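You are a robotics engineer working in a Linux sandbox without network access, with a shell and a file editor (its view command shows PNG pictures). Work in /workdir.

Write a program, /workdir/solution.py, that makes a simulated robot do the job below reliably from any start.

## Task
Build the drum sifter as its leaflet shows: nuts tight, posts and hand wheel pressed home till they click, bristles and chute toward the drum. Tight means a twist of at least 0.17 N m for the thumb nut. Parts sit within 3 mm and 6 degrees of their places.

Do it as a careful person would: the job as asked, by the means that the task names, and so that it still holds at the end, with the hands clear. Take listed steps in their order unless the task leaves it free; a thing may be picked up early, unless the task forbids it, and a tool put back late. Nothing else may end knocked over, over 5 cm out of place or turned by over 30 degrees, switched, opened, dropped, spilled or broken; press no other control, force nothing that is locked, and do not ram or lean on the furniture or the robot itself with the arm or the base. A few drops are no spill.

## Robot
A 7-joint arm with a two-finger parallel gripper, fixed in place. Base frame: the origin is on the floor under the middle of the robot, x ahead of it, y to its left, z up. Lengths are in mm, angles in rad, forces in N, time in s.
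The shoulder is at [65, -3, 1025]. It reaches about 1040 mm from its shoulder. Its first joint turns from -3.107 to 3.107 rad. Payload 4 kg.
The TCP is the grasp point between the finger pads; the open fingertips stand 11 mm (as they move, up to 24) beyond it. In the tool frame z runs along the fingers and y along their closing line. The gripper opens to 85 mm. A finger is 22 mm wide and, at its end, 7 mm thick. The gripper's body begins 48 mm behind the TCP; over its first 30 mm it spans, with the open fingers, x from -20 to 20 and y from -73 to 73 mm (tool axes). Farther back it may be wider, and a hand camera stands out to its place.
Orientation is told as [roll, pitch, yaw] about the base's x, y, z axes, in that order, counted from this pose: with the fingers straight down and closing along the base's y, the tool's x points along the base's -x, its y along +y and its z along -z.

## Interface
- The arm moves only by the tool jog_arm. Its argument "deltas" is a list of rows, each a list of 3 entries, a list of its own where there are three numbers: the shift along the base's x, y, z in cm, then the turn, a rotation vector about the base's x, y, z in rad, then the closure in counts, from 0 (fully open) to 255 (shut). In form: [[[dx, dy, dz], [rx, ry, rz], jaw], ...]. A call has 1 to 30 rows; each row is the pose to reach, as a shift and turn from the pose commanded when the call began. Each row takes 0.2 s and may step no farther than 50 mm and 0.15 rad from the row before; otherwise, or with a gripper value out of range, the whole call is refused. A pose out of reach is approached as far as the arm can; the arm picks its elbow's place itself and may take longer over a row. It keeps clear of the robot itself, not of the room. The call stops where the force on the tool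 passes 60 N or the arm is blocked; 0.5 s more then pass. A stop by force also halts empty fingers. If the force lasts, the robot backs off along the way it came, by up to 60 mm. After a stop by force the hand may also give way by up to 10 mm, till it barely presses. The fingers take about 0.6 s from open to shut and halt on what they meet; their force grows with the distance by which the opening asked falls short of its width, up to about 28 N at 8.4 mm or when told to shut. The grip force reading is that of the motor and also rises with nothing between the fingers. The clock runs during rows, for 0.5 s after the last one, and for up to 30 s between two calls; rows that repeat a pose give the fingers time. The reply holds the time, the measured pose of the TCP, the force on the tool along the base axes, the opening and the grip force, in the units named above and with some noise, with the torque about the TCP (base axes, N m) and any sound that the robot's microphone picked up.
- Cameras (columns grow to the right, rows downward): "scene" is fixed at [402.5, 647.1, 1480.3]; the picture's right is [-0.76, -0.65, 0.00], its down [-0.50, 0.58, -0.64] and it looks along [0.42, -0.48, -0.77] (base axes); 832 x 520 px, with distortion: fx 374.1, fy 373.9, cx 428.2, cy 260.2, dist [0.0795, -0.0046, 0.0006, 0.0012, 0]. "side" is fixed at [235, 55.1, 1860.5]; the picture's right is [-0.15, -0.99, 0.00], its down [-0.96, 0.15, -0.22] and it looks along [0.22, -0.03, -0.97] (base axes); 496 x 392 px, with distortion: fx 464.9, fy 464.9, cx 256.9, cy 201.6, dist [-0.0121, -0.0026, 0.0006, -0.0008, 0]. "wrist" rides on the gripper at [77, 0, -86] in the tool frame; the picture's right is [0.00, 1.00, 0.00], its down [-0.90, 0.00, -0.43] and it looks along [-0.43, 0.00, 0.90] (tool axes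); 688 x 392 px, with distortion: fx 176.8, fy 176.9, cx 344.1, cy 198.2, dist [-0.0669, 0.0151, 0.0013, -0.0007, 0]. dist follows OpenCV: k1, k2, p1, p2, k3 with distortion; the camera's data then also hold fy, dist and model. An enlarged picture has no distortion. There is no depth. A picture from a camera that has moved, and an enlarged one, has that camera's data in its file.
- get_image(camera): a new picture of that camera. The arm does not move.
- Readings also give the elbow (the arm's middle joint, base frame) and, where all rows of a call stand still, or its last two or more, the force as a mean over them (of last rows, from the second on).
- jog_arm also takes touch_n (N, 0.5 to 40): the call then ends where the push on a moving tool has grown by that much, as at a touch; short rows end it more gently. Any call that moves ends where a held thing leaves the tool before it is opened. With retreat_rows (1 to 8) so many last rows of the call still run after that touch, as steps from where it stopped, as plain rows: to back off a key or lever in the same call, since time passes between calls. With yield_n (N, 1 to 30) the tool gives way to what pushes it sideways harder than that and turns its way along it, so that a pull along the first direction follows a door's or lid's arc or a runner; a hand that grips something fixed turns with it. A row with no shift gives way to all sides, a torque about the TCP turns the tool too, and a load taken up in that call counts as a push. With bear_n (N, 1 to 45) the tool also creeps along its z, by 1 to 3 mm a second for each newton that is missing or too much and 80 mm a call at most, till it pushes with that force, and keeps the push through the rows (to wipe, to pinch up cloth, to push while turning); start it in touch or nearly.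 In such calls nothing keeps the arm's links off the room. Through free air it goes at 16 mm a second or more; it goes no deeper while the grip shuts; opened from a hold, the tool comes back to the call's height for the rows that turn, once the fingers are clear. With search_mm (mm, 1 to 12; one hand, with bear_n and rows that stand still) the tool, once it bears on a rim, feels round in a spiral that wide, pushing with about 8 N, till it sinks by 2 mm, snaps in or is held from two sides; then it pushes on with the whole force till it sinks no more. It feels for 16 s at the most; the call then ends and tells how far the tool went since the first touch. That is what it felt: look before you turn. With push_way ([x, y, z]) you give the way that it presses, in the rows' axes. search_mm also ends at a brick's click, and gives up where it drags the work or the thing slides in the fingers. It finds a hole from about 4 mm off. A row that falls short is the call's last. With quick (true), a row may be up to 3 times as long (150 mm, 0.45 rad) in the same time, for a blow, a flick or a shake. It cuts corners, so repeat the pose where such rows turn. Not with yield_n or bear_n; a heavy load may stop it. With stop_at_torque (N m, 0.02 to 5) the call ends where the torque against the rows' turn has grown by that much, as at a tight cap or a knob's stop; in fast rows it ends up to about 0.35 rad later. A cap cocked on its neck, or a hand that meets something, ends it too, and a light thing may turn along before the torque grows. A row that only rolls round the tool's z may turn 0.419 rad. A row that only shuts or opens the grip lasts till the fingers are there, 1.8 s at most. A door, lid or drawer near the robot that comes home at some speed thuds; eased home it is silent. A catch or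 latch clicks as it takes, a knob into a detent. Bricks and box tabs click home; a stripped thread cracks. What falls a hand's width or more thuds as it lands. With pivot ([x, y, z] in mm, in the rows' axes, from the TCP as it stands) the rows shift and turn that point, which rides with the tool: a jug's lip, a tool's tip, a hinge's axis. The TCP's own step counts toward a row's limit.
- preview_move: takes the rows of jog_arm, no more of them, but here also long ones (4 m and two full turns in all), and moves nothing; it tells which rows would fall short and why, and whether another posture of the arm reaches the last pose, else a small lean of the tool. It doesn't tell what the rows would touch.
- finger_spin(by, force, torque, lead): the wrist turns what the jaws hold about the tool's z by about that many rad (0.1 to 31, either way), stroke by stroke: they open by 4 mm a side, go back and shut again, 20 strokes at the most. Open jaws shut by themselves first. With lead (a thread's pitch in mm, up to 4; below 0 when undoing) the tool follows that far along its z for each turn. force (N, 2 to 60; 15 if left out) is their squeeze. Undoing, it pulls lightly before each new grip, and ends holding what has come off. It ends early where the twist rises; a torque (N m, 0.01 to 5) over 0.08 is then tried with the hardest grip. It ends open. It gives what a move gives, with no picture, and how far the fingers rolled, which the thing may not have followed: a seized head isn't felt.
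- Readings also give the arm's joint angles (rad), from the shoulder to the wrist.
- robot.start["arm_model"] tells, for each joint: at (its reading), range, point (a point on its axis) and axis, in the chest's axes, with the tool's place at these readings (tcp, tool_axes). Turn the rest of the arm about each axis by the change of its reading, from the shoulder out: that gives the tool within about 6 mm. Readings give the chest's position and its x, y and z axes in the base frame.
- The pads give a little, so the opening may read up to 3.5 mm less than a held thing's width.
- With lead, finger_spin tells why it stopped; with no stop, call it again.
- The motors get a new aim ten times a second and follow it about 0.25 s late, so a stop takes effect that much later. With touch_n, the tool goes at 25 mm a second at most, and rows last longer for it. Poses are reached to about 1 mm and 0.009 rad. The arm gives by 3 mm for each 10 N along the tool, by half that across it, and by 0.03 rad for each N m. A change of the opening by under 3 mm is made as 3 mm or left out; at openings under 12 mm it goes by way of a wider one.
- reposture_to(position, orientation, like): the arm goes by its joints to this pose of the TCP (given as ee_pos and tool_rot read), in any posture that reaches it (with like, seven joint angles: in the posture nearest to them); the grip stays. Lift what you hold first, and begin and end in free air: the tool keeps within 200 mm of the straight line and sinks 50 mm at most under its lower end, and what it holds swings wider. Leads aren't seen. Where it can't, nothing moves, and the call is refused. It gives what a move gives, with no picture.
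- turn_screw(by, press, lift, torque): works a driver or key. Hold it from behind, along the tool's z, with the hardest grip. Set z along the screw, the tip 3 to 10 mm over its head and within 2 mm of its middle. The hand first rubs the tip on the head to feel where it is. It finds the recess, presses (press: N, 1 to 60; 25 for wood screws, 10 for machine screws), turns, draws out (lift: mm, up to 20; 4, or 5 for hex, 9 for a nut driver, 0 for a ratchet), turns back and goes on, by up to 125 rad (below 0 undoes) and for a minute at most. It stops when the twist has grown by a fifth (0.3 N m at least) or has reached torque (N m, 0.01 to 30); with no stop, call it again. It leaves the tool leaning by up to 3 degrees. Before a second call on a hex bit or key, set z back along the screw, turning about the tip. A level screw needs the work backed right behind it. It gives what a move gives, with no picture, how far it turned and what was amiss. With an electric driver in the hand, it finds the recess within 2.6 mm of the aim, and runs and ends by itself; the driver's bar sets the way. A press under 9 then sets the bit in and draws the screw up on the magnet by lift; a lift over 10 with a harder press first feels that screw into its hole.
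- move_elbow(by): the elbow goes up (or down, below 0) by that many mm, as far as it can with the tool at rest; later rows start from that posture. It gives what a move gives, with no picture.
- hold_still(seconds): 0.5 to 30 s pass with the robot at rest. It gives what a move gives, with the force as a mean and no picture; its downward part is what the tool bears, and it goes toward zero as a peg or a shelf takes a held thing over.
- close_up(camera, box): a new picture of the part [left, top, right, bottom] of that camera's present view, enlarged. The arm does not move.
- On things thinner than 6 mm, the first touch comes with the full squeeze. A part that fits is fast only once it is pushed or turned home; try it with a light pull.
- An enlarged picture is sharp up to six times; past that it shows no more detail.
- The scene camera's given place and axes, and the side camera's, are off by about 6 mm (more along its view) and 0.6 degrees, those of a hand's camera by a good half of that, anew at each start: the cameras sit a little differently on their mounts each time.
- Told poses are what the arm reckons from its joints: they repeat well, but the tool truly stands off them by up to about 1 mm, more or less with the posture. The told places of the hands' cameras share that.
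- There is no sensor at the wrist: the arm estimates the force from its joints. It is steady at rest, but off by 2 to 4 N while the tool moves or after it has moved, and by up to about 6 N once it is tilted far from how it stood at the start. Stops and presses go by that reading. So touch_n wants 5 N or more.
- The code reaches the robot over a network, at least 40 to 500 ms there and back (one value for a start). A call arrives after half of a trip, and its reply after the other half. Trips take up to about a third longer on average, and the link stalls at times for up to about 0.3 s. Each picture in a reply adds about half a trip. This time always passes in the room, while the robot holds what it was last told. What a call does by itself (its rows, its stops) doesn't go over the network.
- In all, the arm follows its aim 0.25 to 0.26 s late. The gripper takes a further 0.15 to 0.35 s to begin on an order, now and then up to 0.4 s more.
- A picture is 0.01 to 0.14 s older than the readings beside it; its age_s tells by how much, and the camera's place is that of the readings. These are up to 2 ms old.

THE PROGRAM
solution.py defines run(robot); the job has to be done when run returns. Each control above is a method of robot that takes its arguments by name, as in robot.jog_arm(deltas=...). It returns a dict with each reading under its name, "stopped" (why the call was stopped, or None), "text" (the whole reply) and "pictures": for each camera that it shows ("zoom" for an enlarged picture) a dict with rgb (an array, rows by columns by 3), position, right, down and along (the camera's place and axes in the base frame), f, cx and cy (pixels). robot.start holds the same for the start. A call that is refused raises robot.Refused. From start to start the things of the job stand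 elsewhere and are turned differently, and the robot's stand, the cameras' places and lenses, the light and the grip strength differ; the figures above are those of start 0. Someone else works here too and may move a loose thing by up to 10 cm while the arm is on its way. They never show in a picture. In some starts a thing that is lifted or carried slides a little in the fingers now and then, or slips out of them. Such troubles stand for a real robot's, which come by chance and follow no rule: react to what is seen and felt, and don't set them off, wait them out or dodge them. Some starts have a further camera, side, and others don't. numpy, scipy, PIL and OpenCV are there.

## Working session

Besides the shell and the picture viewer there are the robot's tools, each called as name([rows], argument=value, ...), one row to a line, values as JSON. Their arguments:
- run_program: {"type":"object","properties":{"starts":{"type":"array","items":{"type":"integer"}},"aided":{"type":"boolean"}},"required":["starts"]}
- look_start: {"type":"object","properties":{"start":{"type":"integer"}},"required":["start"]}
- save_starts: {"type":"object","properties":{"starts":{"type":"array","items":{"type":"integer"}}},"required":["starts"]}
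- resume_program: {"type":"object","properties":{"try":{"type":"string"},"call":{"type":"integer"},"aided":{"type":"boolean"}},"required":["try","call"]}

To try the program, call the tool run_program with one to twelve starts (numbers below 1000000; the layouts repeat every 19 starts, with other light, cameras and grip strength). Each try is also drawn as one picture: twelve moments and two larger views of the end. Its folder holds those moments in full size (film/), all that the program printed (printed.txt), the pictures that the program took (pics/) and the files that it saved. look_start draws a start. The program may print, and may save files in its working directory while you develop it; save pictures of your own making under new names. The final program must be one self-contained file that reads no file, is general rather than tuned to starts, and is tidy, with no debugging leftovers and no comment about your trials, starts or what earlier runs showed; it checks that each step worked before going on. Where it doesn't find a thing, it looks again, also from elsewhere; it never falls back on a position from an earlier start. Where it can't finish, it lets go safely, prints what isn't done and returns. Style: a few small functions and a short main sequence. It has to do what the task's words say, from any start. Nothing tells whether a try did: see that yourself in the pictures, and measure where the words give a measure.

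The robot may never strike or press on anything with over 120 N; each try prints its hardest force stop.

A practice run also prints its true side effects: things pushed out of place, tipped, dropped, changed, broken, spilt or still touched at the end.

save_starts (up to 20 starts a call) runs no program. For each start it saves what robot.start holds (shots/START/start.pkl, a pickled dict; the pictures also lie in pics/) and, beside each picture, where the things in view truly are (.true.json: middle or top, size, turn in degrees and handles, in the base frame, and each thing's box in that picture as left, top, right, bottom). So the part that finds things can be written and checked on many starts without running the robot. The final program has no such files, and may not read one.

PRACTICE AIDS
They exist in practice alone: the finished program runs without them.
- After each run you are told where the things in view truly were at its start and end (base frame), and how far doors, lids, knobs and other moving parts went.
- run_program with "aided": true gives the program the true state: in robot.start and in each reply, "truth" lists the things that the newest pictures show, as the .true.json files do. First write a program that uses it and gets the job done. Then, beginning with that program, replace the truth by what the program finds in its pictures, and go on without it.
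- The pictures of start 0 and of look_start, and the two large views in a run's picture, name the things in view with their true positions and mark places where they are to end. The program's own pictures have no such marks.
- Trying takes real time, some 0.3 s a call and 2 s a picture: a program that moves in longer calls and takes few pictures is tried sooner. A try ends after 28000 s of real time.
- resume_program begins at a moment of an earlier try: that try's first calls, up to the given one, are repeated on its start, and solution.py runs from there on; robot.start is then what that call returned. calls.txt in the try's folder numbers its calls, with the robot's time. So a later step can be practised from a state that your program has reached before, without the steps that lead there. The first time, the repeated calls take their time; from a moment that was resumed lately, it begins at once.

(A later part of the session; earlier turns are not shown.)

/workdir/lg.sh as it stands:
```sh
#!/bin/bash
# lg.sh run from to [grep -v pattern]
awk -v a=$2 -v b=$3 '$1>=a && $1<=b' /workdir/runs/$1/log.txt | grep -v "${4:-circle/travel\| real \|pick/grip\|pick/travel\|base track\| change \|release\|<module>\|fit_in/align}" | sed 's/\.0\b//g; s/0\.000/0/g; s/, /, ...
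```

View /workdir/pics/a.png

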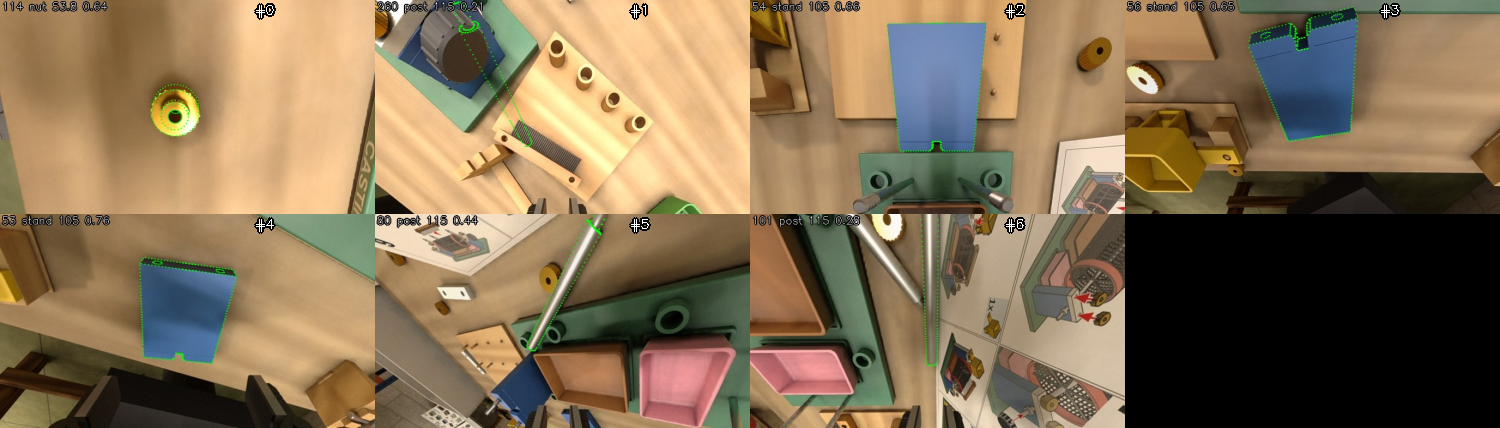

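```bash
cd /workdir; X='circle/travel\| real \|pick/travel\|base track\| change \|release\|<module>\|fit_in/align\| path \|straighten\|offset\|sweep\|_dropping\|hover\| goal '; g(){ t=$(grep "DROP $2" runs/$1/log.txt | head -1 | awk '{print $1}'); ./lg.sh $1 $((t+$3)) $((t+$4)) "$X" 165; echo; }; g 028_start112 stand 5 80; g 028_start113 stand 5 120; g 028_start108 stand 5 130
```

```text
  342   . cut/grip [583,294.8,890.6] F [-0.7,0.1,-0.1] w 0 q [0.1,-0.1,1.2,-0.5] 
  342 LOST stand <583.3 294.8 739.5 | 0.002 -0.002 -1.570>
  352 found stand 105 [0.65,0.09] <572.5 293.8 774.8 | 1.403 1.386 -1.070> moved [-10.7,-49.4,-27.4] pics [31,32]
  361 found stand 105 [0.66,0.71] <572.1 294 775.6 | 1.405 1.393 -1.064> moved [-0.2,0.3,0.5] pics [33,34]
  361 plan 66.9 skew 0 w 80 gc 14 lean [45.1,60] q [[1.2,0.9,0.7,1.6],[-0.7,1.8,2.4,0.7]]
  361 plan 35.3 skew 0 w 80 gc 10 lean [45.1,45.1] q [[1.2,0.9,-2.4,1.6],[-0.2,1.4,-0.2,1.4]]
  366   . pick/grip [576.1,245.3,860.9] F [-2.2,-0.8,0] w 85.3 q [0.1,-0.2,1.4,-0.7] 
  373   . handle/pick [572.7,252.4,826.9] F [0.7,1.8,-0.8] w 85.3 q [-0.8,-0.2,0.6,1.7] stopped in row 3 TOUCH
  385 found stand 105 [0.57,0.64] <571.7 294.4 776.4 | 1.411 1.389 -1.060> moved [-0.2,1,-0.7] pics [36,37]
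  385 plan 56.2 skew 0 w 80 gc 14 lean [45.3,60] q [[1.2,0.9,0.7,1.6],[-0.7,1.8,2.4,0.7]]
  385 plan 37 skew 0 w 80 gc 10 lean [45.3,45.1] q [[1.2,0.9,-2.4,1.6],[-0.2,1.4,-0.2,1.4]]
  388   . pick/grip [568.2,247.9,862.4] F [-0.3,-1.8,0.3] w 85.3 q [0.1,0.2,0.9,1.7] 
  401   . handle/pick [571.7,244.9,825.1] F [1.5,2.4,0] w 85.3 q [0.4,-1.3,1.1,-0.7] stopped in row 4 TOUCH
  412 found stand 105 [0.53,0.57] <572.4 293.7 777 | 1.411 1.409 -1.065> moved [0.6,0.9,0.5] pics [39,40]
  412 plan 93.1 skew 0 w 80 gc 12 lean [45.8,60] q [[1.2,0.9,0.7,1.6],[-0.7,1.8,2.4,0.7]]
  412 plan 44.8 skew 0 w 80 gc 10 lean [45.8,45.1] q [[1.2,0.9,-2.4,1.6],[-0.2,1.4,-0.2,1.4]]
  415   . pick/grip [574.3,241.2,860.7] F [-1.5,0.2,0.2] w 85.3 q [0.5,-0.6,1.2,-1.1] 

  306   . travel/cut [403.5,357.1,1002.9] F [-0.3,0.9,-0.3] w 40.3 q [0.2,-0.1,0.9,0.1] heard: thud
  307   . cut/grip [403.4,357.2,1002.9] F [-0.3,1,-0.3] w 0 q [0.2,-0.1,0.9,0.1] 
  307 LOST stand <405.1 359.5 739.7 | 0.007 0.003 2.363>
  317 found stand 105 [0.25,0.1] <396.1 350.3 797.6 | 0.602 1.864 1.864> moved [19.9,31.4,7.9] pics [27,28]
  332 found stand 260 [0.57,0.14] <406 360 799.7 | -1.185 0.353 -0.594> moved [28.2,38.4,27.4] pics [29,30,31]
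  340 found stand 105 [0.53,0.63] <406.3 360.4 799.6 | -1.185 0.354 -0.596> moved [0.3,0.3,-0.1] pics [32,33]
  340 plan 1.18e+03 skew 2 w 80 gc 10 lean [82.4,60] q [[-1.2,2.3,0.8,0],[-0.9,1.4,2.5,1.3]]
  340 plan 19.2 skew 0 w 18 gc 0 lean [10,61.1] q [[-0.1,1.3,-0,1.1],[0.7,1.5,-2.4,1.5]]
  344   . pick/grip [367.6,364.1,937] F [1.5,-1.1,1.5] w 30.1 q [0.4,0.4,1.3,0.2] 
  350   . handle/pick [452.5,426.2,863.7] F [0.3,0,1.3] w 30.1 q [0.3,-0.2,1.4,0.2] 
  352   . handle/pick [450.9,422.2,839] F [0.2,-0.9,2] w 30.1 q [0.3,-0.2,1.3,0.2] 
  353   . pick/grip [450.9,422.3,839.4] F [0.1,-1.1,2.4] w 18 q [0.3,-0.2,1.3,0.2] 
  354   . handle [450.9,422,874.5] F [1.1,0.1,-1.5] w 18 q [0.3,-0.2,1.4,0.2] 
  361 hold 0 0.61/0.56 <-1.4 0.9 -0.1 | 0.002 0.011 0.002> pic 35
  363   . park/present [203.7,374.7,846.3] F [-2.2,2.5,0.7] w 18 q [-0.5,-0.5,1.1,2.1] 
  367   . park/advance [203.4,375.4,825.8] F [-2.3,1.5,3.2] w 18 q [-0.5,-0.5,1.1,2.2] stopped in row 17 TOUCH
  367 short 1.7
  378 found stand 105 [0.63,0.07] <181.9 368.5 749.5 | -0.677 1.276 0.782> moved [20,36,-31.1] pics [36,37]
  386 found stand 105 [0.61,0.65] <182.1 368.5 749.1 | -0.675 1.275 0.781> moved [0.2,0,-0.3] pics [38,39]
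  386 plan 34.8 skew 0 w 80 gc 14 lean [20.1,60] q [[0.1,1.1,0.2,1.5],[-0.9,1.4,2.5,1.3]]
  390   . pick/grip [288.4,313.2,826.2] F [-1.6,1.2,1.9] w 84.8 q [0.3,-0.6,1.2,1.7] 
  396   . handle/pick [216.9,419.3,825.6] F [0.9,-1.2,1.5] w 84.8 q [0.7,-0.5,1.3,0.2] stopped in row 4 TOUCH
  408 found stand 105 [0.66,0.67] <181.6 368.6 749 | -1.462 -0.772 -1.770> moved [0.3,0.4,1] pics [41,42]
  408 plan 41.1 skew 0 w 80 gc 10 lean [19.4,60] q [[0.1,1.1,0.2,1.5],[-0.9,1.4,2.5,1.3]]
  411   . pick/grip [204.7,409.6,855.7] F [0.8,0.2,0.3] w 84.8 q [-0.1,0.4,0.9,1.1] 

  321   . travel/cut [388.6,38.9,878.5] F [-0.6,0.7,-1] w 40.6 q [-0,0,0.7,-0.1] 
  322   . cut/grip [388.6,39,878.5] F [-0.7,0.8,-1.2] w 0 q [-0,0,0.7,-0.1] 
  322 LOST stand <387.8 39.2 738.6 | 0.003 -0 1.569>
  335 found stand 105 [0.68,0.18] <380.4 50.3 747.5 | 1.250 1.183 -1.250> moved [-10.2,-38.7,-41.1] pics [21,22]
  347 found stand 105 [0.73,0.78] <380.5 50.8 747.3 | 1.249 1.183 -1.249> moved [0,0.5,-0.3] pics [23,24]
  347 plan 1.02e+03 skew 0 w 18 gc 0 lean [90,0] q [[0.8,1.7,-1.5,1.5],[-0,0.8,-0.2,1.7]]
  347 plan 34.2 skew 0 w 80 gc 12 lean [15,60.1] q [[0.7,0.4,-2.5,2.3],[-0.3,1.7,-0.2,1.4]]
  352   . pick/grip [395,-47.3,832.3] F [0.1,-0.5,0.1] w 85 q [0.2,-0.4,1.2,1.4] 
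  358   . handle/pick [375.3,-28.6,783.7] F [-0.5,0.1,0.5] w 85 q [-0.1,-0.5,0.4,2.3] 
  360   . handle/pick [377.3,-22,760.5] F [-0.4,-0.5,1.2] w 85 q [-0.1,-0.5,0.4,2.3] 
  362   . pick/grip [377.1,-22,760.5] F [-0.9,0.1,0.1] w 80 q [-0.1,-0.5,0.4,2.3] 
  363   . handle [377.2,-21.3,795.5] F [-0.3,-1,-0.9] w 80 q [-0.1,-0.5,0.5,2.2] 
  369 hold 0 0.79/0.72 <1.2 -0.5 0.5 | 0.001 -0.001 0.002> pic 26
  371   . park/present [342.1,149.7,835.9] F [0.9,-0.2,0.1] w 80 q [0.3,0.1,1.7,0.4] 
  376   . park/advance [342.5,149.5,816.1] F [-0.8,0.1,0.3] w 80 q [0.3,0.1,1.6,0.4] stopped in row 17 TOUCH
  376 short 2.73
  386 found stand 105 [0.66,0.08] <344.7 155 747.6 | 1.580 0.917 -1.580> moved [-19.1,-32.9,-41.5] pics [27,28]
  397 found stand 105 [0.66,0.71] <344.7 155.5 747.3 | 1.579 0.918 -1.579> moved [-0,0.5,-0.3] pics [29,30]
  397 plan 1.02e+03 skew 0 w 18 gc 0 lean [90,0] q [[1.1,1.2,1,2.2],[0,0.8,-0.2,1.7]]
  397 plan 273 skew 0 w 80 gc 12 lean [15,15] q [[-0.2,0.6,-0.3,2.1],[0.1,0.7,0.2,2]]
  401   . pick/grip [320,113.9,845.9] F [-0.6,-0.1,0] w 85 q [-0,0.3,0.7,0.7] 
  407   . handle/pick [340.7,146.5,783.8] F [-0.1,-0.4,0.3] w 85 q [0.1,0.1,0.7,0.4] 
  409   . handle/pick [336.9,140.9,759.4] F [-0.7,-1,1.2] w 85 q [0.1,0.1,0.6,0.3] 
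  410   . pick/grip [336.9,140.7,759.4] F [-0.3,-0.5,1.6] w 80 q [0.1,0.1,0.6,0.4] 
  412   . handle [336.8,140.6,794.7] F [0.9,-0.4,-2.9] w 80 q [0,0.1,0.7,0.4] 
  416 hold 0 0.66/0.60 <-0.8 0.5 0.3 | 0 -0.013 -0.007> pic 32
  418   . park/present [372.4,153.5,779.2] F [-0.7,-0.7,-1.4] w 80 q [0.2,-0.2,0.8,0] 
  422   . park/advance [372.5,153.3,759.7] F [0.1,-0.6,1] w 80 q [0.1,-0.2,0.7,0] stopped in row 16 TOUCH
  422 short 3.1
  433 found stand 105 [0.69,0.74] <387.9 157.7 746.9 | 2.082 0.274 -2.082> moved [-0.1,0.7,-1.1] pics [33,34]
  433 plan 1.03e+03 skew 0 w 18 gc 0 lean [90,30] q [[-1.1,1.3,2.2,2.2],[-0.1,1.6,-0.1,1.1]]
  433 plan 271 skew 0 w 80 gc 12 lean [0,0] q [[-0,0.3,0.2,2.2],[-0,0.3,-0.5,2.2]]
  437   . pick/grip [337.8,146.1,846.4] F [0.3,-0.5,0] w 85 q [-0.2,0.6,0.6,1.1] 
```

```bash
cd /workdir && ls && wc -l src/*.py && cat build.sh && cat src/10_head.py src/20_shapes.py
```

```text
build.sh
dev
dr.sh
lg.sh
pics
runs
shots
sm.sh
solution.py
src
start0
sv
tt.py
   72 src/10_head.py
  147 src/20_shapes.py
  179 src/30_view.py
  172 src/40_find.py
  152 src/50_arm.py
  301 src/60_bench.py
  125 src/70_plan.py
  304 src/80_job.py
 1452 total
#!/bin/bash
# usage: build.sh [extra python appended] ; build.sh final
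cd /workdir
if [ "$1" = final ]; then cat src/*.py | grep -v '# dev$' > solution.py; else cat src/*.py dev/debug.py > solution.py; echo "$1" >> solution.py; fi
python3 -c "import time;t=time.time();import solution;print('ok',round(time.time()-t,1),'s',len(open('solution.py').readlines()),'lines')"
"""Builds the drum sifter. Lengths are in mm, angles in rad, poses are 4 x 4 matrices."""
import re
from collections import namedtuple
from contextlib import suppress
from functools import cached_property, lru_cache

import cv2
import numpy as np
from numpy import pi
from numpy.linalg import inv, norm
from scipy.spatial import KDTree
from scipy.spatial.transform import Rotation

RANDOM = np.random.default_rng(0)
UP = np.array([0, 0, 1.0])


# ---------------------------------------------------------------- poses

def nudge(step):
    """The pose, or stack of poses, made of a shift and a rotation vector."""
    step = np.asarray(step, float)
    T = np.zeros(step.shape[:-1] + (4, 4))
    T.reshape(-1, 4, 4)[:, :3, :3] = Rotation.from_rotvec(step[..., 3:].reshape(-1, 3)).as_matrix()
    T[..., :3, 3], T[..., 3, 3] = step[..., :3], 1
    return T


def shift(x=0, y=0, z=0):
    return nudge([x, y, z, 0, 0, 0])


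def turn(x=0, y=0, z=0):
    return nudge([0, 0, 0, x, y, z])


def steps_about(axis, count):
    """A full circle of turns about x, y or z."""
    return nudge(np.outer(np.arange(count) * 2 * pi / count, np.eye(6)[3 + 'xyz'.index(axis)]))


def product(first, second):
    """Each pose of one stack followed by each of another."""
    return (np.reshape(first, (-1, 1, 4, 4)) @ np.reshape(second, (-1, 4, 4))).reshape(-1, 4, 4)


def rotvec(T):
    return Rotation.from_matrix(T[..., :3, :3]).as_rotvec()


def apply(T, points):
    return np.asarray(points) @ T[:3, :3].T + T[:3, 3]


def place_of(poses, point=(0, 0, 0)):
    """Where a point of a frame, or of each in a stack, lies."""
    return poses[..., :3, :3] @ np.asarray(point, float) + poses[..., :3, 3]


def unit(v):
    return v / (norm(v, axis=-1, keepdims=True) + 1e-12)


def swing(a, b):
    """The shortest turn that takes direction a to direction b."""
    axis = np.cross(a, b)
    return turn(*unit(axis + [1e-9, 0, 0]) * np.arctan2(norm(axis), np.dot(a, b)))


def about(frame, motion):
    """A motion given in the axes of a frame, as seen from outside."""
    return frame @ motion @ inv(frame)


# ---------------------------------------------------------------- shapes: each loft is a stack of rings

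def lathe(profile, x=0, y=0, sides=24):
    a = np.arange(sides) * 2 * pi / sides
    return np.array([np.c_[x + r * np.cos(a), y + r * np.sin(a), np.full(sides, z)] for r, z in profile])


def tub(profile, x=0, y=0):
    """Rounded rectangles: half length, half width, corner radius, height."""
    arc = np.linspace(0, 1, 5 if any(row[2] for row in profile) else 1)
    corners = [(1, 1), (-1, 1), (-1, -1), (1, -1)]
    return np.array([[(x + sx * (hx - r) + r * np.cos(a), y + sy * (hy - r) + r * np.sin(a), z)
                      for k, (sx, sy) in enumerate(corners) for a in (k + arc) * pi / 2] for hx, hy, r, z in profile])


def block(x0, x1, y0, y1, z0, z1):
    hx, hy = (x1 - x0) / 2, (y1 - y0) / 2
    return tub([(0, 0, 0, z0), (hx, hy, 0, z0), (hx, hy, 0, z1), (0, 0, 0, z1)], x0 + hx, y0 + hy)


def bore(x, y, radius, bottom, top):
    """The two mouths of a hole along z."""
    return [lathe([(radius + 0.1, top), (radius, top), (radius, top - 0.3)], x, y, 16),
            lathe([(radius, bottom + 0.3), (radius, bottom), (radius + 0.1, bottom)], x, y, 16)]


def quads_of(loft):
    following = np.roll(loft, -1, 1)
    return np.stack([loft[:-1], following[:-1], following[1:], loft[1:]], 2)


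def areas(quads):
    """Outward normals, as long as the quads are large."""
    return np.cross(quads[..., 2, :] - quads[..., 0, :], quads[..., 3, :] - quads[..., 1, :]) / 2


def folds(loft):
    """Where two quads meet: both ends and both normals."""
    n = unit(areas(quads_of(loft)))
    return np.concatenate([np.stack([loft[1:-1], np.roll(loft, -1, 1)[1:-1], n[:-1], n[1:]], 2).reshape(-1, 4, 3),
                           np.stack([loft[:-1], loft[1:], np.roll(n, 1, 1), n], 2).reshape(-1, 4, 3)])


def scatter(lofts, count):
    """Random points on the surface, and the normals there."""
    quads = np.concatenate([quads_of(loft).reshape(-1, 4, 3) for loft in lofts])
    size = norm(areas(quads), axis=1)
    q = quads[RANDOM.choice(len(quads), count, p=size / size.sum())]
    s, t = RANDOM.random((2, count, 1))
    return (1 - t) * ((1 - s) * q[:, 0] + s * q[:, 1]) + t * ((1 - s) * q[:, 3] + s * q[:, 2]), unit(areas(q))


class Shape:
    """A rigid shape. Painted lofts have its colour, bare ones only show edges, dull ones only take up room.

    A shiny shape has its colour only where it faces up. One that tips may lie on any of its sides.
    Edges within the telltale box, which tell more about the pose than the others do, count several times.
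    """

    def __init__(self, colour, painted, bare=(), dull=(), tips=True, shiny=False, telltale=(0,) * 6):
        self.colour, self.tips, self.least_up = colour, tips, 0.7 if shiny else -2
        lofts = [*painted, *bare, *dull]
        self.quads = np.concatenate([quads_of(loft).reshape(-1, 4, 3) for loft in lofts])
        self.walls = self.quads[norm(areas(self.quads), axis=1) > 100]
        self.paint, self.paint_normal = np.hstack([scatter([loft], 60) for loft in painted]) if shiny else scatter(painted, 80)
        self.patch = 15 if shiny else np.ptp(self.paint, axis=0).max()
        self._sample_edges(painted, bare, telltale)
        corners = self.quads.reshape(-1, 3)
        self.centre = (corners.min(0) + corners.max(0)) / 2
        self.radius = norm(corners - self.centre, axis=1).max()
        self.corners = np.unique(corners.round(1), axis=0)
        skin = scatter(lofts, int(min(norm(areas(self.quads), axis=1).sum() / 25, 3000)))[0]
        self.cloud = np.concatenate([skin, self.corners, self.edge[self.sharp]])

    def _sample_edges(self, painted, bare, box):
        """Points along the folds, with their direction and the normals of the two faces that meet there."""
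        coloured = np.concatenate([folds(loft) for loft in painted])
        rows = np.concatenate([coloured] + [folds(loft) for loft in bare])
        length, flat = norm(rows[:, 1] - rows[:, 0], axis=1), (rows[:, 2] * rows[:, 3]).sum(1)
        counts = np.ceil(length / max(2, np.ptp(self.quads) / 50)).astype(int) * (length > 0.5) * (abs(flat) < 0.9999)
        index = np.arange(len(rows)).repeat(counts)
        share = np.concatenate([(np.arange(n) + 0.5) / n for n in counts if n])[:, None]
        points = (1 - share) * rows[index, 0] + share * rows[index, 1]
        repeats = 1 + 3 * ((points > box[::2]) & (points < box[1::2])).all(1)
        self.edge, index = points.repeat(repeats, 0), index.repeat(repeats)
        self.tangent, self.normals = unit(rows[index, 1] - rows[index, 0]), rows[index, 2:]
        self.sharp, self.painted = flat[index] < 0.8, index < len(coloured)
        chance = np.where(self.sharp, 1, 0.4) / repeats.repeat(repeats)
        self.few = RANDOM.choice(len(chance), 160, p=chance / chance.sum())


def middles(shape, poses):
    return place_of(poses, shape.centre)


def pan_shape(colour, hx):
    return Shape(colour, [tub([(0, 0, 0, 0), (hx - 4, 46, 6, 0), (hx, 50, 6, 30), (hx - 2.5, 47.5, 3.5, 30),
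                               (hx - 6.2, 43.8, 3.5, 2.5), (0, 0, 0, 2.5)])])


def stand_shape():
    outline = [(-40, 0), (40, 0), (40, 100), (7.5, 100), (4.5, 97), (4.5, 90),
               (-4.5, 90), (-4.5, 97), (-7.5, 100), (-40, 100)]
    slab = np.array([[(x, k * y, 50 + k * (z - 50)) for y, z in outline]
                     for x, k in [(-9, 0), (-9, 1), (9, 1), (9, 0)]])
    return Shape('blue', [slab], bore(0, -27, 4, 0, 100) + bore(0, 27, 4, 0, 100), telltale=(-10, 10, -8, 8, -1, 101))


def drum_shape():
    """The axle lies along x, with its long end ahead."""
    def along_x(profile, sides=24):
        return apply(turn(y=pi / 2), lathe(profile, sides=sides))
    rings = [along_x([(47, a + 1), (47, a), (52, a), (52, a + 12), (47, a + 12), (47, a + 11)], 48) for a in (-75, 63)]
    axle = [along_x([(0, -136), (4, -136), (4, -78)]), along_x([(4, 78), (4, 158), (2.5, 160), (0, 160)])]
    collars = [along_x([(4, a - 3), (8, a - 3), (8, a + 3), (4, a + 3)]) for a in (-106, 106, 138)]
    return Shape('red', rings, axle + collars, [along_x([(49, -63), (49, 63)])], telltale=(134, 161, -9, 9, -9, 9))


def hopper_shape():
    box = tub([(25.5, 26.5, 2.5, -2), (28, 29, 5, -2), (28, 29, 5, 39), (25.5, 26.5, 2.5, 39), (25.5, 26.5, 2.5, 5)])
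    chute = apply(shift(0, 0, -10) @ turn(y=pi / 4), block(0, 34, -14, 14, -7, 7))
    return Shape('yellow', [box, block(-23, -1, -72, 72, -10, -3)],
                 bore(-12, -60, 5, -10, -3) + bore(-12, 60, 5, -10, -3), [chute])


TRAY, PLATE, ROD_TIP = 9, 18, 142.5
RODS = [(x, y) for x in (-120, 120) for y in (-27, 27)]
SOCKETS = [(-120, 60), (-120, -60), (-60, 68), (60, 68)]
FRAMES = [(-36, 61), (70, 29)]
BASE = Shape('teal', [block(-149.5, 149.5, -84.25, 84.25, 0, PLATE)],
             [lathe([(11, PLATE), (11, 34), (7.25, 34), (7.25, 33.7)], x, y) for x, y in SOCKETS]
             + [lathe([(3, PLATE), (3, ROD_TIP - 1.5), (2, ROD_TIP), (0, ROD_TIP)], x, y, 12) for x, y in RODS]
             + [tub([(hx + 2, 51, 0, PLATE), (hx + 2, 51, 0, 23), (hx, 49, 0, 23), (hx, 49, 0, PLATE)], x) for x, hx in FRAMES],
             tips=False)
LONG_PAN, SHORT_PAN = pan_shape('brown', 62), pan_shape('pink', 30)
STAND, DRUM, HOPPER = stand_shape(), drum_shape(), hopper_shape()
KEEPER = Shape('white', [block(-9, 9, -40, 40, 0, 12)], bore(0, -27, 4, 0, 12) + bore(0, 27, 4, 0, 12))
NUT = Shape('yellow', [lathe([(3.2, 0.3), (3.2, 0), (6.5, 0), (6.5, 5), (11.6, 5), (11.6, 15), (3.2, 15), (3.2, 14.7)])])
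WHEEL = Shape('black', [lathe([(0, 0), (9, 0), (9, 7), (22, 7), (24, 9), (24, 23), (22, 25), (0, 25)])])
POST = Shape('grey', [lathe([(7, 137.4), (7, 138), (4, 138), (4, 146.5), (2, 150), (0, 150)]),
                      lathe([(0, 0), (7, 0), (7, 137.4)])], shiny=True, telltale=(-8, 8, -8, 8, 136, 151))
BRUSH = Shape('black', [block(-55, 55, -35, -9, 6.5, 11.5)],
              [block(-74, 74, -9, 9, 0, 18)] + bore(-60, 0, 4.7, 0, 18) + bore(60, 0, 4.7, 0, 18))
SHEET = tub([(0, 0, 0, 0), *[(210, 0.5, 0, z) for z in np.linspace(0, 297, 28)], (0, 0, 0, 297)])
LEAFLET = Shape('white', [apply(turn(x=-pi / 6), SHEET)], dull=[block(-212, 212, 3, 200, 0, 1)], tips=False)
```

```bash
cd /workdir && cat src/50_arm.py src/60_bench.py
```

```text
# ---------------------------------------------------------------- the arm and its hand

DOWN = turn(y=pi)
SHOULDER, UPPER_ARM, FOREARM, WRIST, REACH = np.array([60, 0, 1025]), 420.8, 314.4, 309.5, 729
OPEN = 85.3
BAN = 1000  # the cost of what can't be done


def fingertip(width):
    """How far the fingertips stand beyond the TCP."""
    return np.sqrt(57.15 ** 2 - (width / 2 - 4.9) ** 2) - 32.6


def hand_boxes(width):
    """Fingers, links, body and camera in the tool's axes, each by its lower and upper bounds in x, y and z."""
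    h, t = width / 2, fingertip(width)
    finger = [(-11, 11, h, h + 7.5, t - 38, t), (-8, 8, h + 7.5, h + 13, t - 38, t - 6),
              (-14, 14, h + 2, h + 32, t - 58, t - 41), (-17.5, 17.5, 12, max(63 + h / 5, h + 32), -92, t - 55)]
    return np.array(finger + [(x0, x1, -y1, -y0, z0, z1) for x0, x1, y0, y1, z0, z1 in finger] + [
        (-20, 20, -42, 42, -103, -49), (-40, 40, -40, 40, -220, -103), (-56, -36, -12, 12, -122, -84),
        (63, 100, -13, 13, -116, -84), (36, 70, -13, 13, -128, -103), (33, 78, -46, 46, -166, -146)])


@lru_cache(None)
def hand(width):
    """The hand's walls, and points all over them."""
    lofts = [block(*box) for box in hand_boxes(width)]
    walls = np.concatenate([quads_of(loft).reshape(-1, 4, 3) for loft in lofts])
    tips = scatter(lofts[:2] + lofts[4:6], 300)[0]
    cloud = np.concatenate([np.unique(walls.reshape(-1, 3), axis=0), tips, scatter(lofts, 900)[0]])
    taper = width / 2 + 34 + 0.8 * (fingertip(width) - 50 - cloud[:, 2]).clip(0)  # the links slope toward the fingers
    cloud[:, 1] = cloud[:, 1].clip(-taper, taper)
    return Hand(walls, cloud)


Hand = namedtuple('Hand', 'walls cloud')
PADS = Shape('black', [apply(side @ shift(0, OPEN / 2, fingertip(OPEN)), block(-11, 11, 0, 7, -37.5, 0))
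                       for side in steps_about('z', 2)])


def posture(poses):
    """For tool poses: the arm's heading, the forearm's pitch, the three wrist joints and the elbow's bend."""
    x, y, z = (place_of(poses, (0, 0, -WRIST)) - SHOULDER).T
    bend = np.arccos(np.clip((x * x + y * y + z * z - UPPER_ARM ** 2 - FOREARM ** 2) / (2 * UPPER_ARM * FOREARM), -1, 1))
    pitch = np.arctan2(np.hypot(x, y), z) + np.arctan2(UPPER_ARM * np.sin(bend), FOREARM + UPPER_ARM * np.cos(bend))
    forearm = np.c_[np.arctan2(y, x), pitch]
    M = Rotation.from_euler('ZY', forearm).inv().as_matrix() @ poses[:, :3, :3]
    return np.c_[forearm, np.arctan2(M[:, 1, 2], M[:, 0, 2]), np.arccos(M[:, 2, 2].clip(-1, 1)),
                 np.arctan2(-M[:, 2, 1], M[:, 2, 0]), bend]


def strain(poses):
    """A cost that rises toward the joints' limits and the robot's mast, and is prohibitive beyond them."""
    joints = np.delete(posture(poses), 1, 1)
    excess = np.maximum([-1.5, -1.2, 0.55, -1.7, 0.55] - joints, joints - [1.5, 1.2, 1.75, 1.7, 2.25]) / [0.2, 0.7, 0.25, 0.9, 0.3]
    beyond = (joints < [-2.2, -2.6, 0.15, -2.6, 0.26]) | (joints > [2.2, 2.6, 2, 2.6, 2.52])
    return (2 * excess.clip(0) ** 2 + BAN * beyond).sum(1)


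def within_reach(poses):
    """The same poses, drawn in toward the shoulder where the arm is too short for them."""
    poses = np.array(poses)
    arm = place_of(poses, (0, 0, -WRIST)) - SHOULDER
    excess = norm(arm[:, :2], axis=1) - np.sqrt((REACH ** 2 - arm[:, 2] ** 2).clip(0))
    poses[:, :2, 3] -= unit(arm[:, :2]) * excess.clip(0)[:, None]
    return poses


def line(start, end, step):
    """Poses straight from start to end, so many mm apart at most."""
    way = np.r_[place_of(end) - place_of(start), rotvec(end @ inv(start))]
    count = int(max(norm(way[:3]) / step, norm(way[3:]) / 0.135)) + 1
    return about(shift(*place_of(start)), nudge(np.outer(np.arange(1, count + 1) / count, way))) @ start


def route(start, end, spin, bows=np.zeros((3, 2))):
    """Poses on an arc about the shoulder, the tool turning as by its joints, of which the last is at spin.

    The bows bend the start, middle and end of the arc, outward and sideways.
    """
    poses = np.array([start, end])
    x, y, z = (place_of(poses) - SHOULDER).T
    joints = posture(poses)[:, :5]
    joints[0, 4] = np.unwrap([-spin, joints[0, 4]])[1]
    joints, bearing, radius, z = (np.linspace(*ends, 400) for ends in (joints, np.arctan2(y, x), np.hypot(x, y), z))
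    share = np.linspace(0, 1, 400)[:, None]
    outward, sideways = (share ** [1, 3, 5] * (1 - share) ** [5, 3, 1] * [15, 64, 15] @ bows).T
    radius, bearing = radius + outward, bearing + sideways / radius
    turns = Rotation.from_euler('ZY', joints[:, :2]) * Rotation.from_euler('ZYZ', joints[:, 2:] + [0, 0, pi])
    points = SHOULDER + np.c_[radius * np.cos(bearing), radius * np.sin(bearing), z]
    rows = np.maximum(norm(np.diff(points, axis=0), axis=1) / 26, (turns[1:] * turns[:-1].inv()).magnitude() / 0.12).cumsum()
    return nudge(np.c_[points, turns.as_rotvec()])[[*rows.searchsorted(np.linspace(0, rows[-1], int(rows[-1]) + 2))[:-1], -1]]


class Arm:
    def __init__(self, robot):
        self.robot, self.closure, self.clicks = robot, 0, 0
        self.note(robot.start)
        self.lens = robot.start['pictures']['wrist']
        self.camera = inv(self.pose) @ camera_pose(self.lens)

    def note(self, reply):
        self.pose = nudge([*reply['ee_pos'], *Rotation.from_euler('xyz', reply['tool_rot']).as_rotvec()]) @ DOWN
        self.width, self.joints, self.stopped = reply['gripper_width'], reply['joint angles'], reply['stopped'] or ''
        self.clicks += bool(re.search('heard.*(snap|click)', reply['text']))
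        log_reply(reply)  # dev

    def follow(self, poses, **options):
        """Goes through the poses; false where the arm was stopped or fell short."""
        self.note(self.robot.jog_arm(deltas=[[*self.way_to(T), self.closure] for T in poses[:30]], **options))
        cm, rad = norm(self.way_to(poses[:30][-1]), axis=1)
        return not self.stopped and cm < 1 and rad < 0.06 and (len(poses) <= 30 or self.follow(poses[29:], **options))

    def way_to(self, T):
        return ((place_of(T) - place_of(self.pose)) / 10).tolist(), rotvec(T @ inv(self.pose)).tolist()

    def raise_elbow(self):
        if abs(self.joints[2]) > 0.4:
            self.note(self.robot.move_elbow(by=200))

    def straighten(self):
        """Brings the elbow back on top; where the arm is twisted too far for that, by way of a pose high up."""
        self.raise_elbow()
        if max(abs(self.joints[2]), abs(self.joints[4]) / 2) > 1.3:
            self.slide(shift(z=1120 - self.pose[2, 3]) @ self.pose, 45)
            rest = shift(*SHOULDER) @ turn(z=posture(self.pose[None])[0, 0].clip(-0.8, 0.8)) @ shift(420, 0, 95) @ turn(z=pi)
            heading, pitch, _, tilt, _, bend = posture(rest[None] @ DOWN)[0]
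            with suppress(self.robot.Refused):
                self.note(self.robot.reposture_to(position=place_of(rest).tolist(), orientation=rotvec(rest).tolist(),
                                                  like=[heading, pitch - bend, 0, bend, 0, tilt, 0]))

    def slide(self, target, step=20, **options):
        return self.follow(line(self.pose, within_reach([target])[0], step), **options)

    def grip(self, width):
        self.closure = int(np.clip(255 * (1 - width / OPEN), 0, 255))
        self.follow([self.pose])

    def feel(self, way, force, spiral):
        """Presses on and feels round for the hole."""
        self.follow([self.pose] * 3, bear_n=force, search_mm=spiral, push_way=list(map(float, way)))

    def picture(self, point, radius):
        """An enlarged picture of what lies within a radius of a point."""
        x, y, z = apply(inv(self.pose @ self.camera), point)
        lens, size = self.lens, np.array(self.lens['rgb'].shape[1::-1])
        half = size / 2 * np.clip(radius / max(z, 1) * lens['f'] / (size[1] / 2), 0.2, 0.6)
        middle = np.clip(np.array([x, y]) / max(z, 1) * lens['f'] + [lens['cx'], lens['cy']], half, size - half)
        box = np.r_[middle - half, middle + half].astype(int).tolist()
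        return self.robot.close_up(camera='wrist', box=box)['pictures']['zoom']


# ---------------------------------------------------------------- what is on the table

class Relief:
    """The heights of things as seen from above, in cells of 1 mm, and the same with ever wider margins."""
    CORNER, SIZE = np.array([-300, -800]), (1800, 1500)

    def __init__(self, things, table, clutter):
        quads = np.concatenate([apply(T, shape.quads) for shape, T in things])
        quads = quads[np.argsort(quads[..., 2].max(1))]
        self.heights, self.clutter = np.full(self.SIZE, table, 'f4'), clutter + np.float32(table)
        for quad in quads:
            cv2.fillConvexPoly(self.heights, (quad[:, :2] - self.CORNER + 0.5).astype('i4'), max(quad[:, 2].max(), table))

    @cached_property
    def wide(self):
        solid = cv2.morphologyEx(self.clutter, cv2.MORPH_OPEN, np.ones((25, 25)))  # thin clutter is only shadows
        return cv2.dilate(np.maximum(self.heights, solid), np.ones((31, 31)))

    @cached_property
    def margins(self):
        return [cv2.dilate(self.heights, cv2.getStructuringElement(cv2.MORPH_ELLIPSE, (n, n))) for n in (1, 3, 7, 13)]

    def depths(self, poses, points, maps):
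        """For each map and pose: how far the deepest of the points lies under the heights."""
        if len(poses) > 500:
            return np.hstack([self.depths(half, points, maps) for half in np.array_split(poses, 2)])
        points = (poses[:, :3].astype('f4') @ np.c_[points, np.ones(len(points))].T.astype('f4')).transpose(0, 2, 1)
        cells = np.clip(points[..., :2] - self.CORNER + 0.5, 0, np.array(self.SIZE[::-1]) - 1).astype('i4')
        index = cells[..., 1] * self.SIZE[1] + cells[..., 0]
        return np.array([(heights.take(index) - points[..., 2]).max(1) for heights in maps])

    def crowding(self, poses, points):
        """A cost for coming near things, and a ban on running into them."""
        *depths, clutter = self.depths(poses, points, self.margins + [self.clutter])
        nearness = np.clip((np.array(depths) + [[0.5], [1.5], [2.5], [4]]) / 1.5, 0, 1)
        return BAN * (depths[0] > 2) + [40, 15, 6, 2] @ nearness + clutter.clip(0, 120) / 4


def carve(views, table):
    """Heights of unknown things: of places where no view looks through to plain wood."""
    rows, columns = np.mgrid[2:Relief.SIZE[0]:4, 2:Relief.SIZE[1]:4]
    ground = np.dstack([columns + Relief.CORNER[0], rows + Relief.CORNER[1], np.full(rows.shape, table)])
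    levels = np.arange(6, 70, 4)
    votes = np.zeros((len(levels), *rows.shape), 'f4')
    for view in views:
        busy = cv2.dilate((~view.mask('wood') | (norm(view.ridges, axis=2) > 0.3)).astype('f4'), np.ones((5, 5)))
        ballot = np.where(view.hue.any(2), 4 * busy - 3, 0).astype('f4')
        points, up = apply(inv(view.camera), ground).astype('f4'), view.camera[2, :3].astype('f4')
        for vote, level in zip(votes, levels):
            vote += sample(ballot, view.pixels(points + float(level) * up))
    heights = ((votes > 1.5) * levels[:, None, None]).max(0).astype('f4')
    return cv2.resize(heights, Relief.SIZE[::-1], interpolation=cv2.INTER_NEAREST)


class Thing:
    def __init__(self, shape):
        self.shape, self.pose, self.doubts, self.mounted = shape, None, [], False

    @property
    def middle(self):
        return middles(self.shape, self.pose)


WALL = Shape('white', [block(-900, 900, 350, 400, 0, 700)])
GAZES = product(steps_about('z', 16), [turn(x=a) @ turn(y=b) @ DOWN for a in (-0.5, 0, 0.5) for b in np.arange(-2, 3) / 4])


class Bench:
    """Knows where things are, looks for them, and takes the arm between them."""

    def __init__(self, arm):
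        self.arm, self.mount, self.table, self.wood = arm, np.eye(4), None, None
        self.base, self.leaflet, self.parts = Thing(BASE), Thing(LEAFLET), []
        self.clutter = np.full(Relief.SIZE, 170, 'f4')
        self.spot = None  # a clear place on the table: where the first part lay
        self.held, self.hold, self.move = None, None, None  # the part in the hand, its pose there and how it was taken

    @property
    def span(self):
        return self.move.grip.width if self.move else OPEN

    def things(self, *but):
        return [thing for thing in [self.base, self.leaflet, *self.parts] if thing.pose is not None and thing not in but]

    def relief(self, *but):
        things = [(thing.shape, thing.pose) for thing in self.things(*but, self.held)]
        return Relief(things + [(WALL, self.base.pose)], self.table, self.clutter)

    def awkward(self, poses):
        """Strain, and a ban on taking the wrist near the wall and its rail."""
        return strain(poses) + BAN * (place_of(inv(self.base.pose) @ poses, (0, 0, -WRIST))[:, 1] > 175)

    def bulk(self):
        """Points on the hand and on what it holds, in the tool's axes."""
        load = [apply(self.hold, self.held.shape.cloud[::4])] if self.held else []
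        return np.concatenate([hand(round(self.arm.width)).cloud, *load])

    def lift(self, path, relief):
        """The path raised clear of all things; with a load, no higher than that takes."""
        heights, rows, ends = path[:, 2, 3], np.arange(len(path)), [0, -1]
        wide, narrow = relief.depths(path, self.bulk(), [relief.wide, relief.margins[-1]]) + (28 if self.held else 18)
        needed = heights + wide
        needed[ends] = (heights + narrow.clip(0))[ends]
        ramps = needed - 28 * (abs(rows[:, None] - rows) - 1).clip(0)
        path[:, 2, 3] = np.maximum(heights.min() if self.held else heights, ramps.max(1))
        return within_reach(path)

    def risk(self, path):
        """Grows with length and strain, and where a load is high, near the table's edge, or over or behind the base."""
        costs = 40 + 10 * self.awkward(path)
        if self.held:
            shape, poses = self.held.shape, inv(self.base.pose) @ path @ self.hold
            x, y, _ = middles(shape, poses).T
            costs += lowest(shape, poses) ** 2 / 100 + 3 * (2 * shape.radius - 240 - y).clip(0) + 5 * (y - 120).clip(0)
            costs += 10 * np.minimum(210 - abs(x), 120 + y).clip(0, 50)
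        return costs.sum()

    def best_path(self, target):
        """The path of the least risk among ever closer tries."""
        relief, bows = self.relief(), np.zeros((3, 2))

        def bowed(bows):
            return self.lift(route(self.arm.pose, target, self.arm.joints[6], bows), relief)
        for size in np.geomspace(150, 25, 12) if self.held or self.risk(bowed(bows)) > 10 * BAN else []:
            bows = min([bows, *RANDOM.normal(bows, size, (24, 3, 2))], key=lambda bows: self.risk(bowed(bows)))
        return bowed(bows)

    def travel(self, target):
        """Goes over or round everything to the target, coming down on it from above; false where the arm was held up."""
        arm = self.arm
        arm.straighten()
        path = self.best_path(target)
        log_path(self, path)  # dev
        stops = [arm.pose, path[0], *path, path[-1], *within_reach([target, target])]
        return arm.follow(np.concatenate([line(a, b, 48) for a, b in zip(stops, stops[1:])]))

    def view(self, picture, subject, *fingers):
        """A view in which all known things but the subject hide what is behind them."""
        view = View(picture, self.mount, self.wood, *fingers)
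        for thing in self.things(subject):
            if not (thing.mounted and subject.doubts and subject is self.base):
                view.screen(thing.shape, thing.pose)
            if thing is self.leaflet or thing.shape.colour == subject.shape.colour:
                view.erase(thing.shape, thing.pose)
        return view

    def glance(self, subject, point, radius):
        if self.held:
            self.held.pose = self.arm.pose @ self.hold
        return self.view(self.arm.picture(point, radius), subject, apply(self.arm.pose, hand(round(self.arm.width)).walls))

    def circle(self, subject, count, distance, radius):
        """Views of a thing from several sides."""
        point, eye, relief = subject.middle, place_of(self.arm.camera), self.relief()
        rays = np.array([[-np.sin(a), 0, np.cos(a)] for a in (-0.1, 0.3)])
        poses = shift(*point) @ product(GAZES, [shift(*-eye - distance * k * ray) for ray in rays for k in (1, 1.3, 1.7)])
        poses = poses[self.awkward(poses) < BAN]
        sights = place_of(poses, eye) - point
        hiders = np.concatenate([apply(thing.pose, thing.shape.walls) for thing in self.things(subject, self.held)])
        blocked = [hidden(point - spot[None], hiders - spot)[0] for spot in point + sights]
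        costs = (strain(poses) + 5 * norm(sights, axis=1) / distance + 12 * np.array(blocked) + 2 * poses[:, 2, 2]
                 + 30 * (0.75 - unit(sights)[:, 2]).clip(0) + 100 * (relief.depths(poses, self.bulk(), [relief.wide])[0] > -20))
        views = []
        for _ in range(count):
            best = np.argmin(costs + 0.5 * abs(posture(poses) - posture(self.arm.pose[None])).sum(1))
            self.travel(poses[best])
            views.append(self.glance(subject, point, radius))
            costs += 10 * np.exp((unit(sights) @ unit(sights[best]) - 1) / 0.12)
        return views

    def sweep(self):
        """Pictures from two arcs high over the table."""
        arcs = [(a, 340, -0.3, pi / 2) for a in range(99, -56, -22)] + [(a, 560, 0, -pi / 2) for a in range(-55, 111, 11)]
        self.arm.slide(shift(z=1065 - self.arm.pose[2, 3]) @ self.arm.pose, 45)
        pictures = []
        for heading, reach, lean, side in arcs:
            pose = shift(*SHOULDER) @ turn(z=np.radians(heading)) @ shift(reach, 0, 40) @ turn(y=lean) @ turn(z=side) @ DOWN
            self.arm.straighten()
            self.arm.follow(route(self.arm.pose, pose, self.arm.joints[6])[1:])
            pictures.append(self.arm.robot.close_up(camera='wrist', box=[172, 14, 516, 210])['pictures']['zoom'])
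        return pictures

    def find_base(self, pictures):
        """Finds the base and the leaflet behind it, and learns from the base how the camera sits."""
        self.wood = wood_of(pictures)
        views = [View(picture, np.eye(4), self.wood) for picture in pictures]
        base, score = find(BASE, views, np.arange(690, 800, 10), lambda poses: poses[:, 2, 2] > 0)
        if score < 0.2:
            return False
        views = [view for view in views if view.bares(BASE, base[None])[0]]
        self.mount, self.base.pose = calibrate(base, views, [])
        self.table = self.base.pose[2, 3]
        self.leaflet.pose = find(LEAFLET, [self.view(picture, self.leaflet) for picture in pictures], [self.table + 3],
                                 lambda poses: (norm(place_of(poses) - place_of(base), axis=1) < 400)
                                 & (poses[:, :3, 1] @ base[:3, 1] > 0.95))[0]
        log('coarse', self.mount, self.base.pose)  # dev
        close = self.circle(self.base, 6, 230, 150)
        pads = View(self.arm.picture(place_of(self.arm.pose), 60), self.mount, self.wood)
        self.mount, self.base.pose = calibrate(self.base.pose, close + views[::3], [(PADS, pads, self.arm.pose)] * 3)
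        self.table = self.base.pose[2, 3]
        log('fine', self.mount, self.base.pose); keep('calib', close + views + [pads])  # dev
        for view in close:
            view.camera = view.told @ self.mount
        log('support', support(BASE, self.base.pose, close)); pads.camera = pads.told @ self.mount; log_found(Thing(PADS), [(self.arm.pose, support(PADS, self.arm.pose, [pads]))], [pads], 'pads')  # dev
        return support(BASE, self.base.pose, close) > 0.3

    def odds(self, thing, reach):
        """A function that tells for poses how likely the thing lies so: resting, not within others, and not taken for one."""
        shape, rests = thing.shape, self.table + np.array([0, TRAY, PLATE])
        others = [other.middle for other in self.things(thing) if other.shape is shape] + thing.doubts
        alike = KDTree(np.concatenate([[-UP]] + [apply(other.pose, other.shape.cloud) for other in self.things(thing)
                                                 if other.shape.colour == shape.colour]))
        built = self.relief(thing, *[part for part in self.parts if thing is self.base or not part.mounted])

        def odds(poses):
            points, low = middles(shape, poses), lowest(shape, poses)
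            near = norm(points - thing.middle, axis=1) < reach if reach else (
                abs(apply(inv(self.base.pose), points)[:, :2]) < [620, 340]).all(1)
            free = (alike.query(points)[0] > 7) & (built.depths(poses, shape.centre[None], [built.heights])[0] < 12)
            hover = abs(low[:, None] - rests).min(1).clip(0, 6) * (low < rests[-1] + 6)
            apart = np.all([near, free] + [norm(points - other, axis=1) > 16 for other in others], 0)
            return apart / (1 + hover ** 2 / shape.radius / 3)
        return odds

    def seek(self, thing, views, reach=None):
        """Looks for a thing within reach of where it was, or all over the table."""
        shape, odds = thing.shape, self.odds(thing, reach)
        levels = self.table + np.array([0, TRAY] if shape.tips else [0])
        if reach and shape.tips:
            levels = [*levels, self.table + PLATE, *lowest(shape, np.array([thing.pose, self.base.pose @ thing.place]))]
        found = [find(shape, views, levels, odds)]
        if reach:
            pose, score = settle(shape, thing.pose, views)
            found.append((pose, 1.07 * score * odds(pose[None])[0]))
        log_found(thing, found, views, reach)  # dev
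        pose, score = max(found, key=lambda f: f[1])
        if reach and score and lowest(shape, pose) < self.table - 1:
            pose = refine(shape, shift(z=self.table - lowest(shape, pose)) @ pose, views, [2, 2, 0, 0, 0, 1 / shape.radius])
        return pose, score

    def find_parts(self, pictures, parts):
        """Finds the parts one after the other; what is left in the pictures is clutter."""
        views = [View(picture, self.mount, self.wood) for picture in pictures]
        views = [view for view in views if view.mask('wood').mean() > 0.15]
        for thing in self.things(*parts) + parts:
            if thing in parts:
                thing.pose = self.seek(thing, views)[0]
            for view in views if thing.pose is not None else []:
                view.screen(thing.shape, thing.pose)
                view.erase(thing.shape, thing.pose)
        self.clutter = carve(views, self.table)

    def confirm(self, thing):
        """Measures a thing from close by; true once it is seen where it was expected."""
        radius = thing.shape.radius
        for _ in range(3):
            pose, score = self.seek(thing, self.circle(thing, 2, max(190, 1.6 * radius), radius + 35), radius + 40)
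            if score < 0.33:
                break
            moved, thing.pose = norm(middles(thing.shape, pose) - thing.middle), pose
            if moved < 25:
                thing.doubts = []
                return True
        return False

    def locate(self, thing):
        """Measures a thing; where it isn't there, looks round from higher up, then everywhere."""
        for scope in ('close', 'wide') + ('all', 'all') * (thing is not self.base):
            if scope == 'all':
                thing.doubts += [thing.middle] * (thing.pose is not None)
                self.find_parts(self.sweep(), [thing])
            elif scope == 'wide' and thing.pose is not None:
                pose, score = self.seek(thing, self.circle(thing, 3, 330, 220), 260)
                thing.pose = pose if score > 0.25 else thing.pose
            if thing.pose is not None and self.confirm(thing):
                return True
        return False

    def track_base(self, point):
        """Follows the base, and all that is on it; returns its pose as it looks from here, or None if it has left."""
        base, view = self.base, self.glance(self.base, point, 200)
        seen = refine(BASE, base.pose, [view], [2, 2, 0.8, 0.002, 0.002, 0.008], base.pose, (10, 6, 3, 2))
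        log_found(base, [(seen, support(BASE, seen, [view], 1))], [view], 'track')  # dev
        if support(BASE, seen, [view], 1) > 0.3:
            self.move_base(seen)
            return seen
        mostly_hidden = len(outline(BASE, view, inv(view.camera) @ seen)[0]) < 180
        return base.pose if mostly_hidden else None

    def move_base(self, pose):
        self.base.pose = shift(*place_of(pose)[:2], self.table) @ turn(z=np.arctan2(pose[1, 0], pose[0, 0]))
        for part in self.parts:
            part.pose = self.base.pose @ part.place if part.mounted else part.pose

    def locate_base(self):
        self.base.doubts = [-UP]
        self.locate(self.base)
        self.base.doubts = []
        self.move_base(self.base.pose)
```

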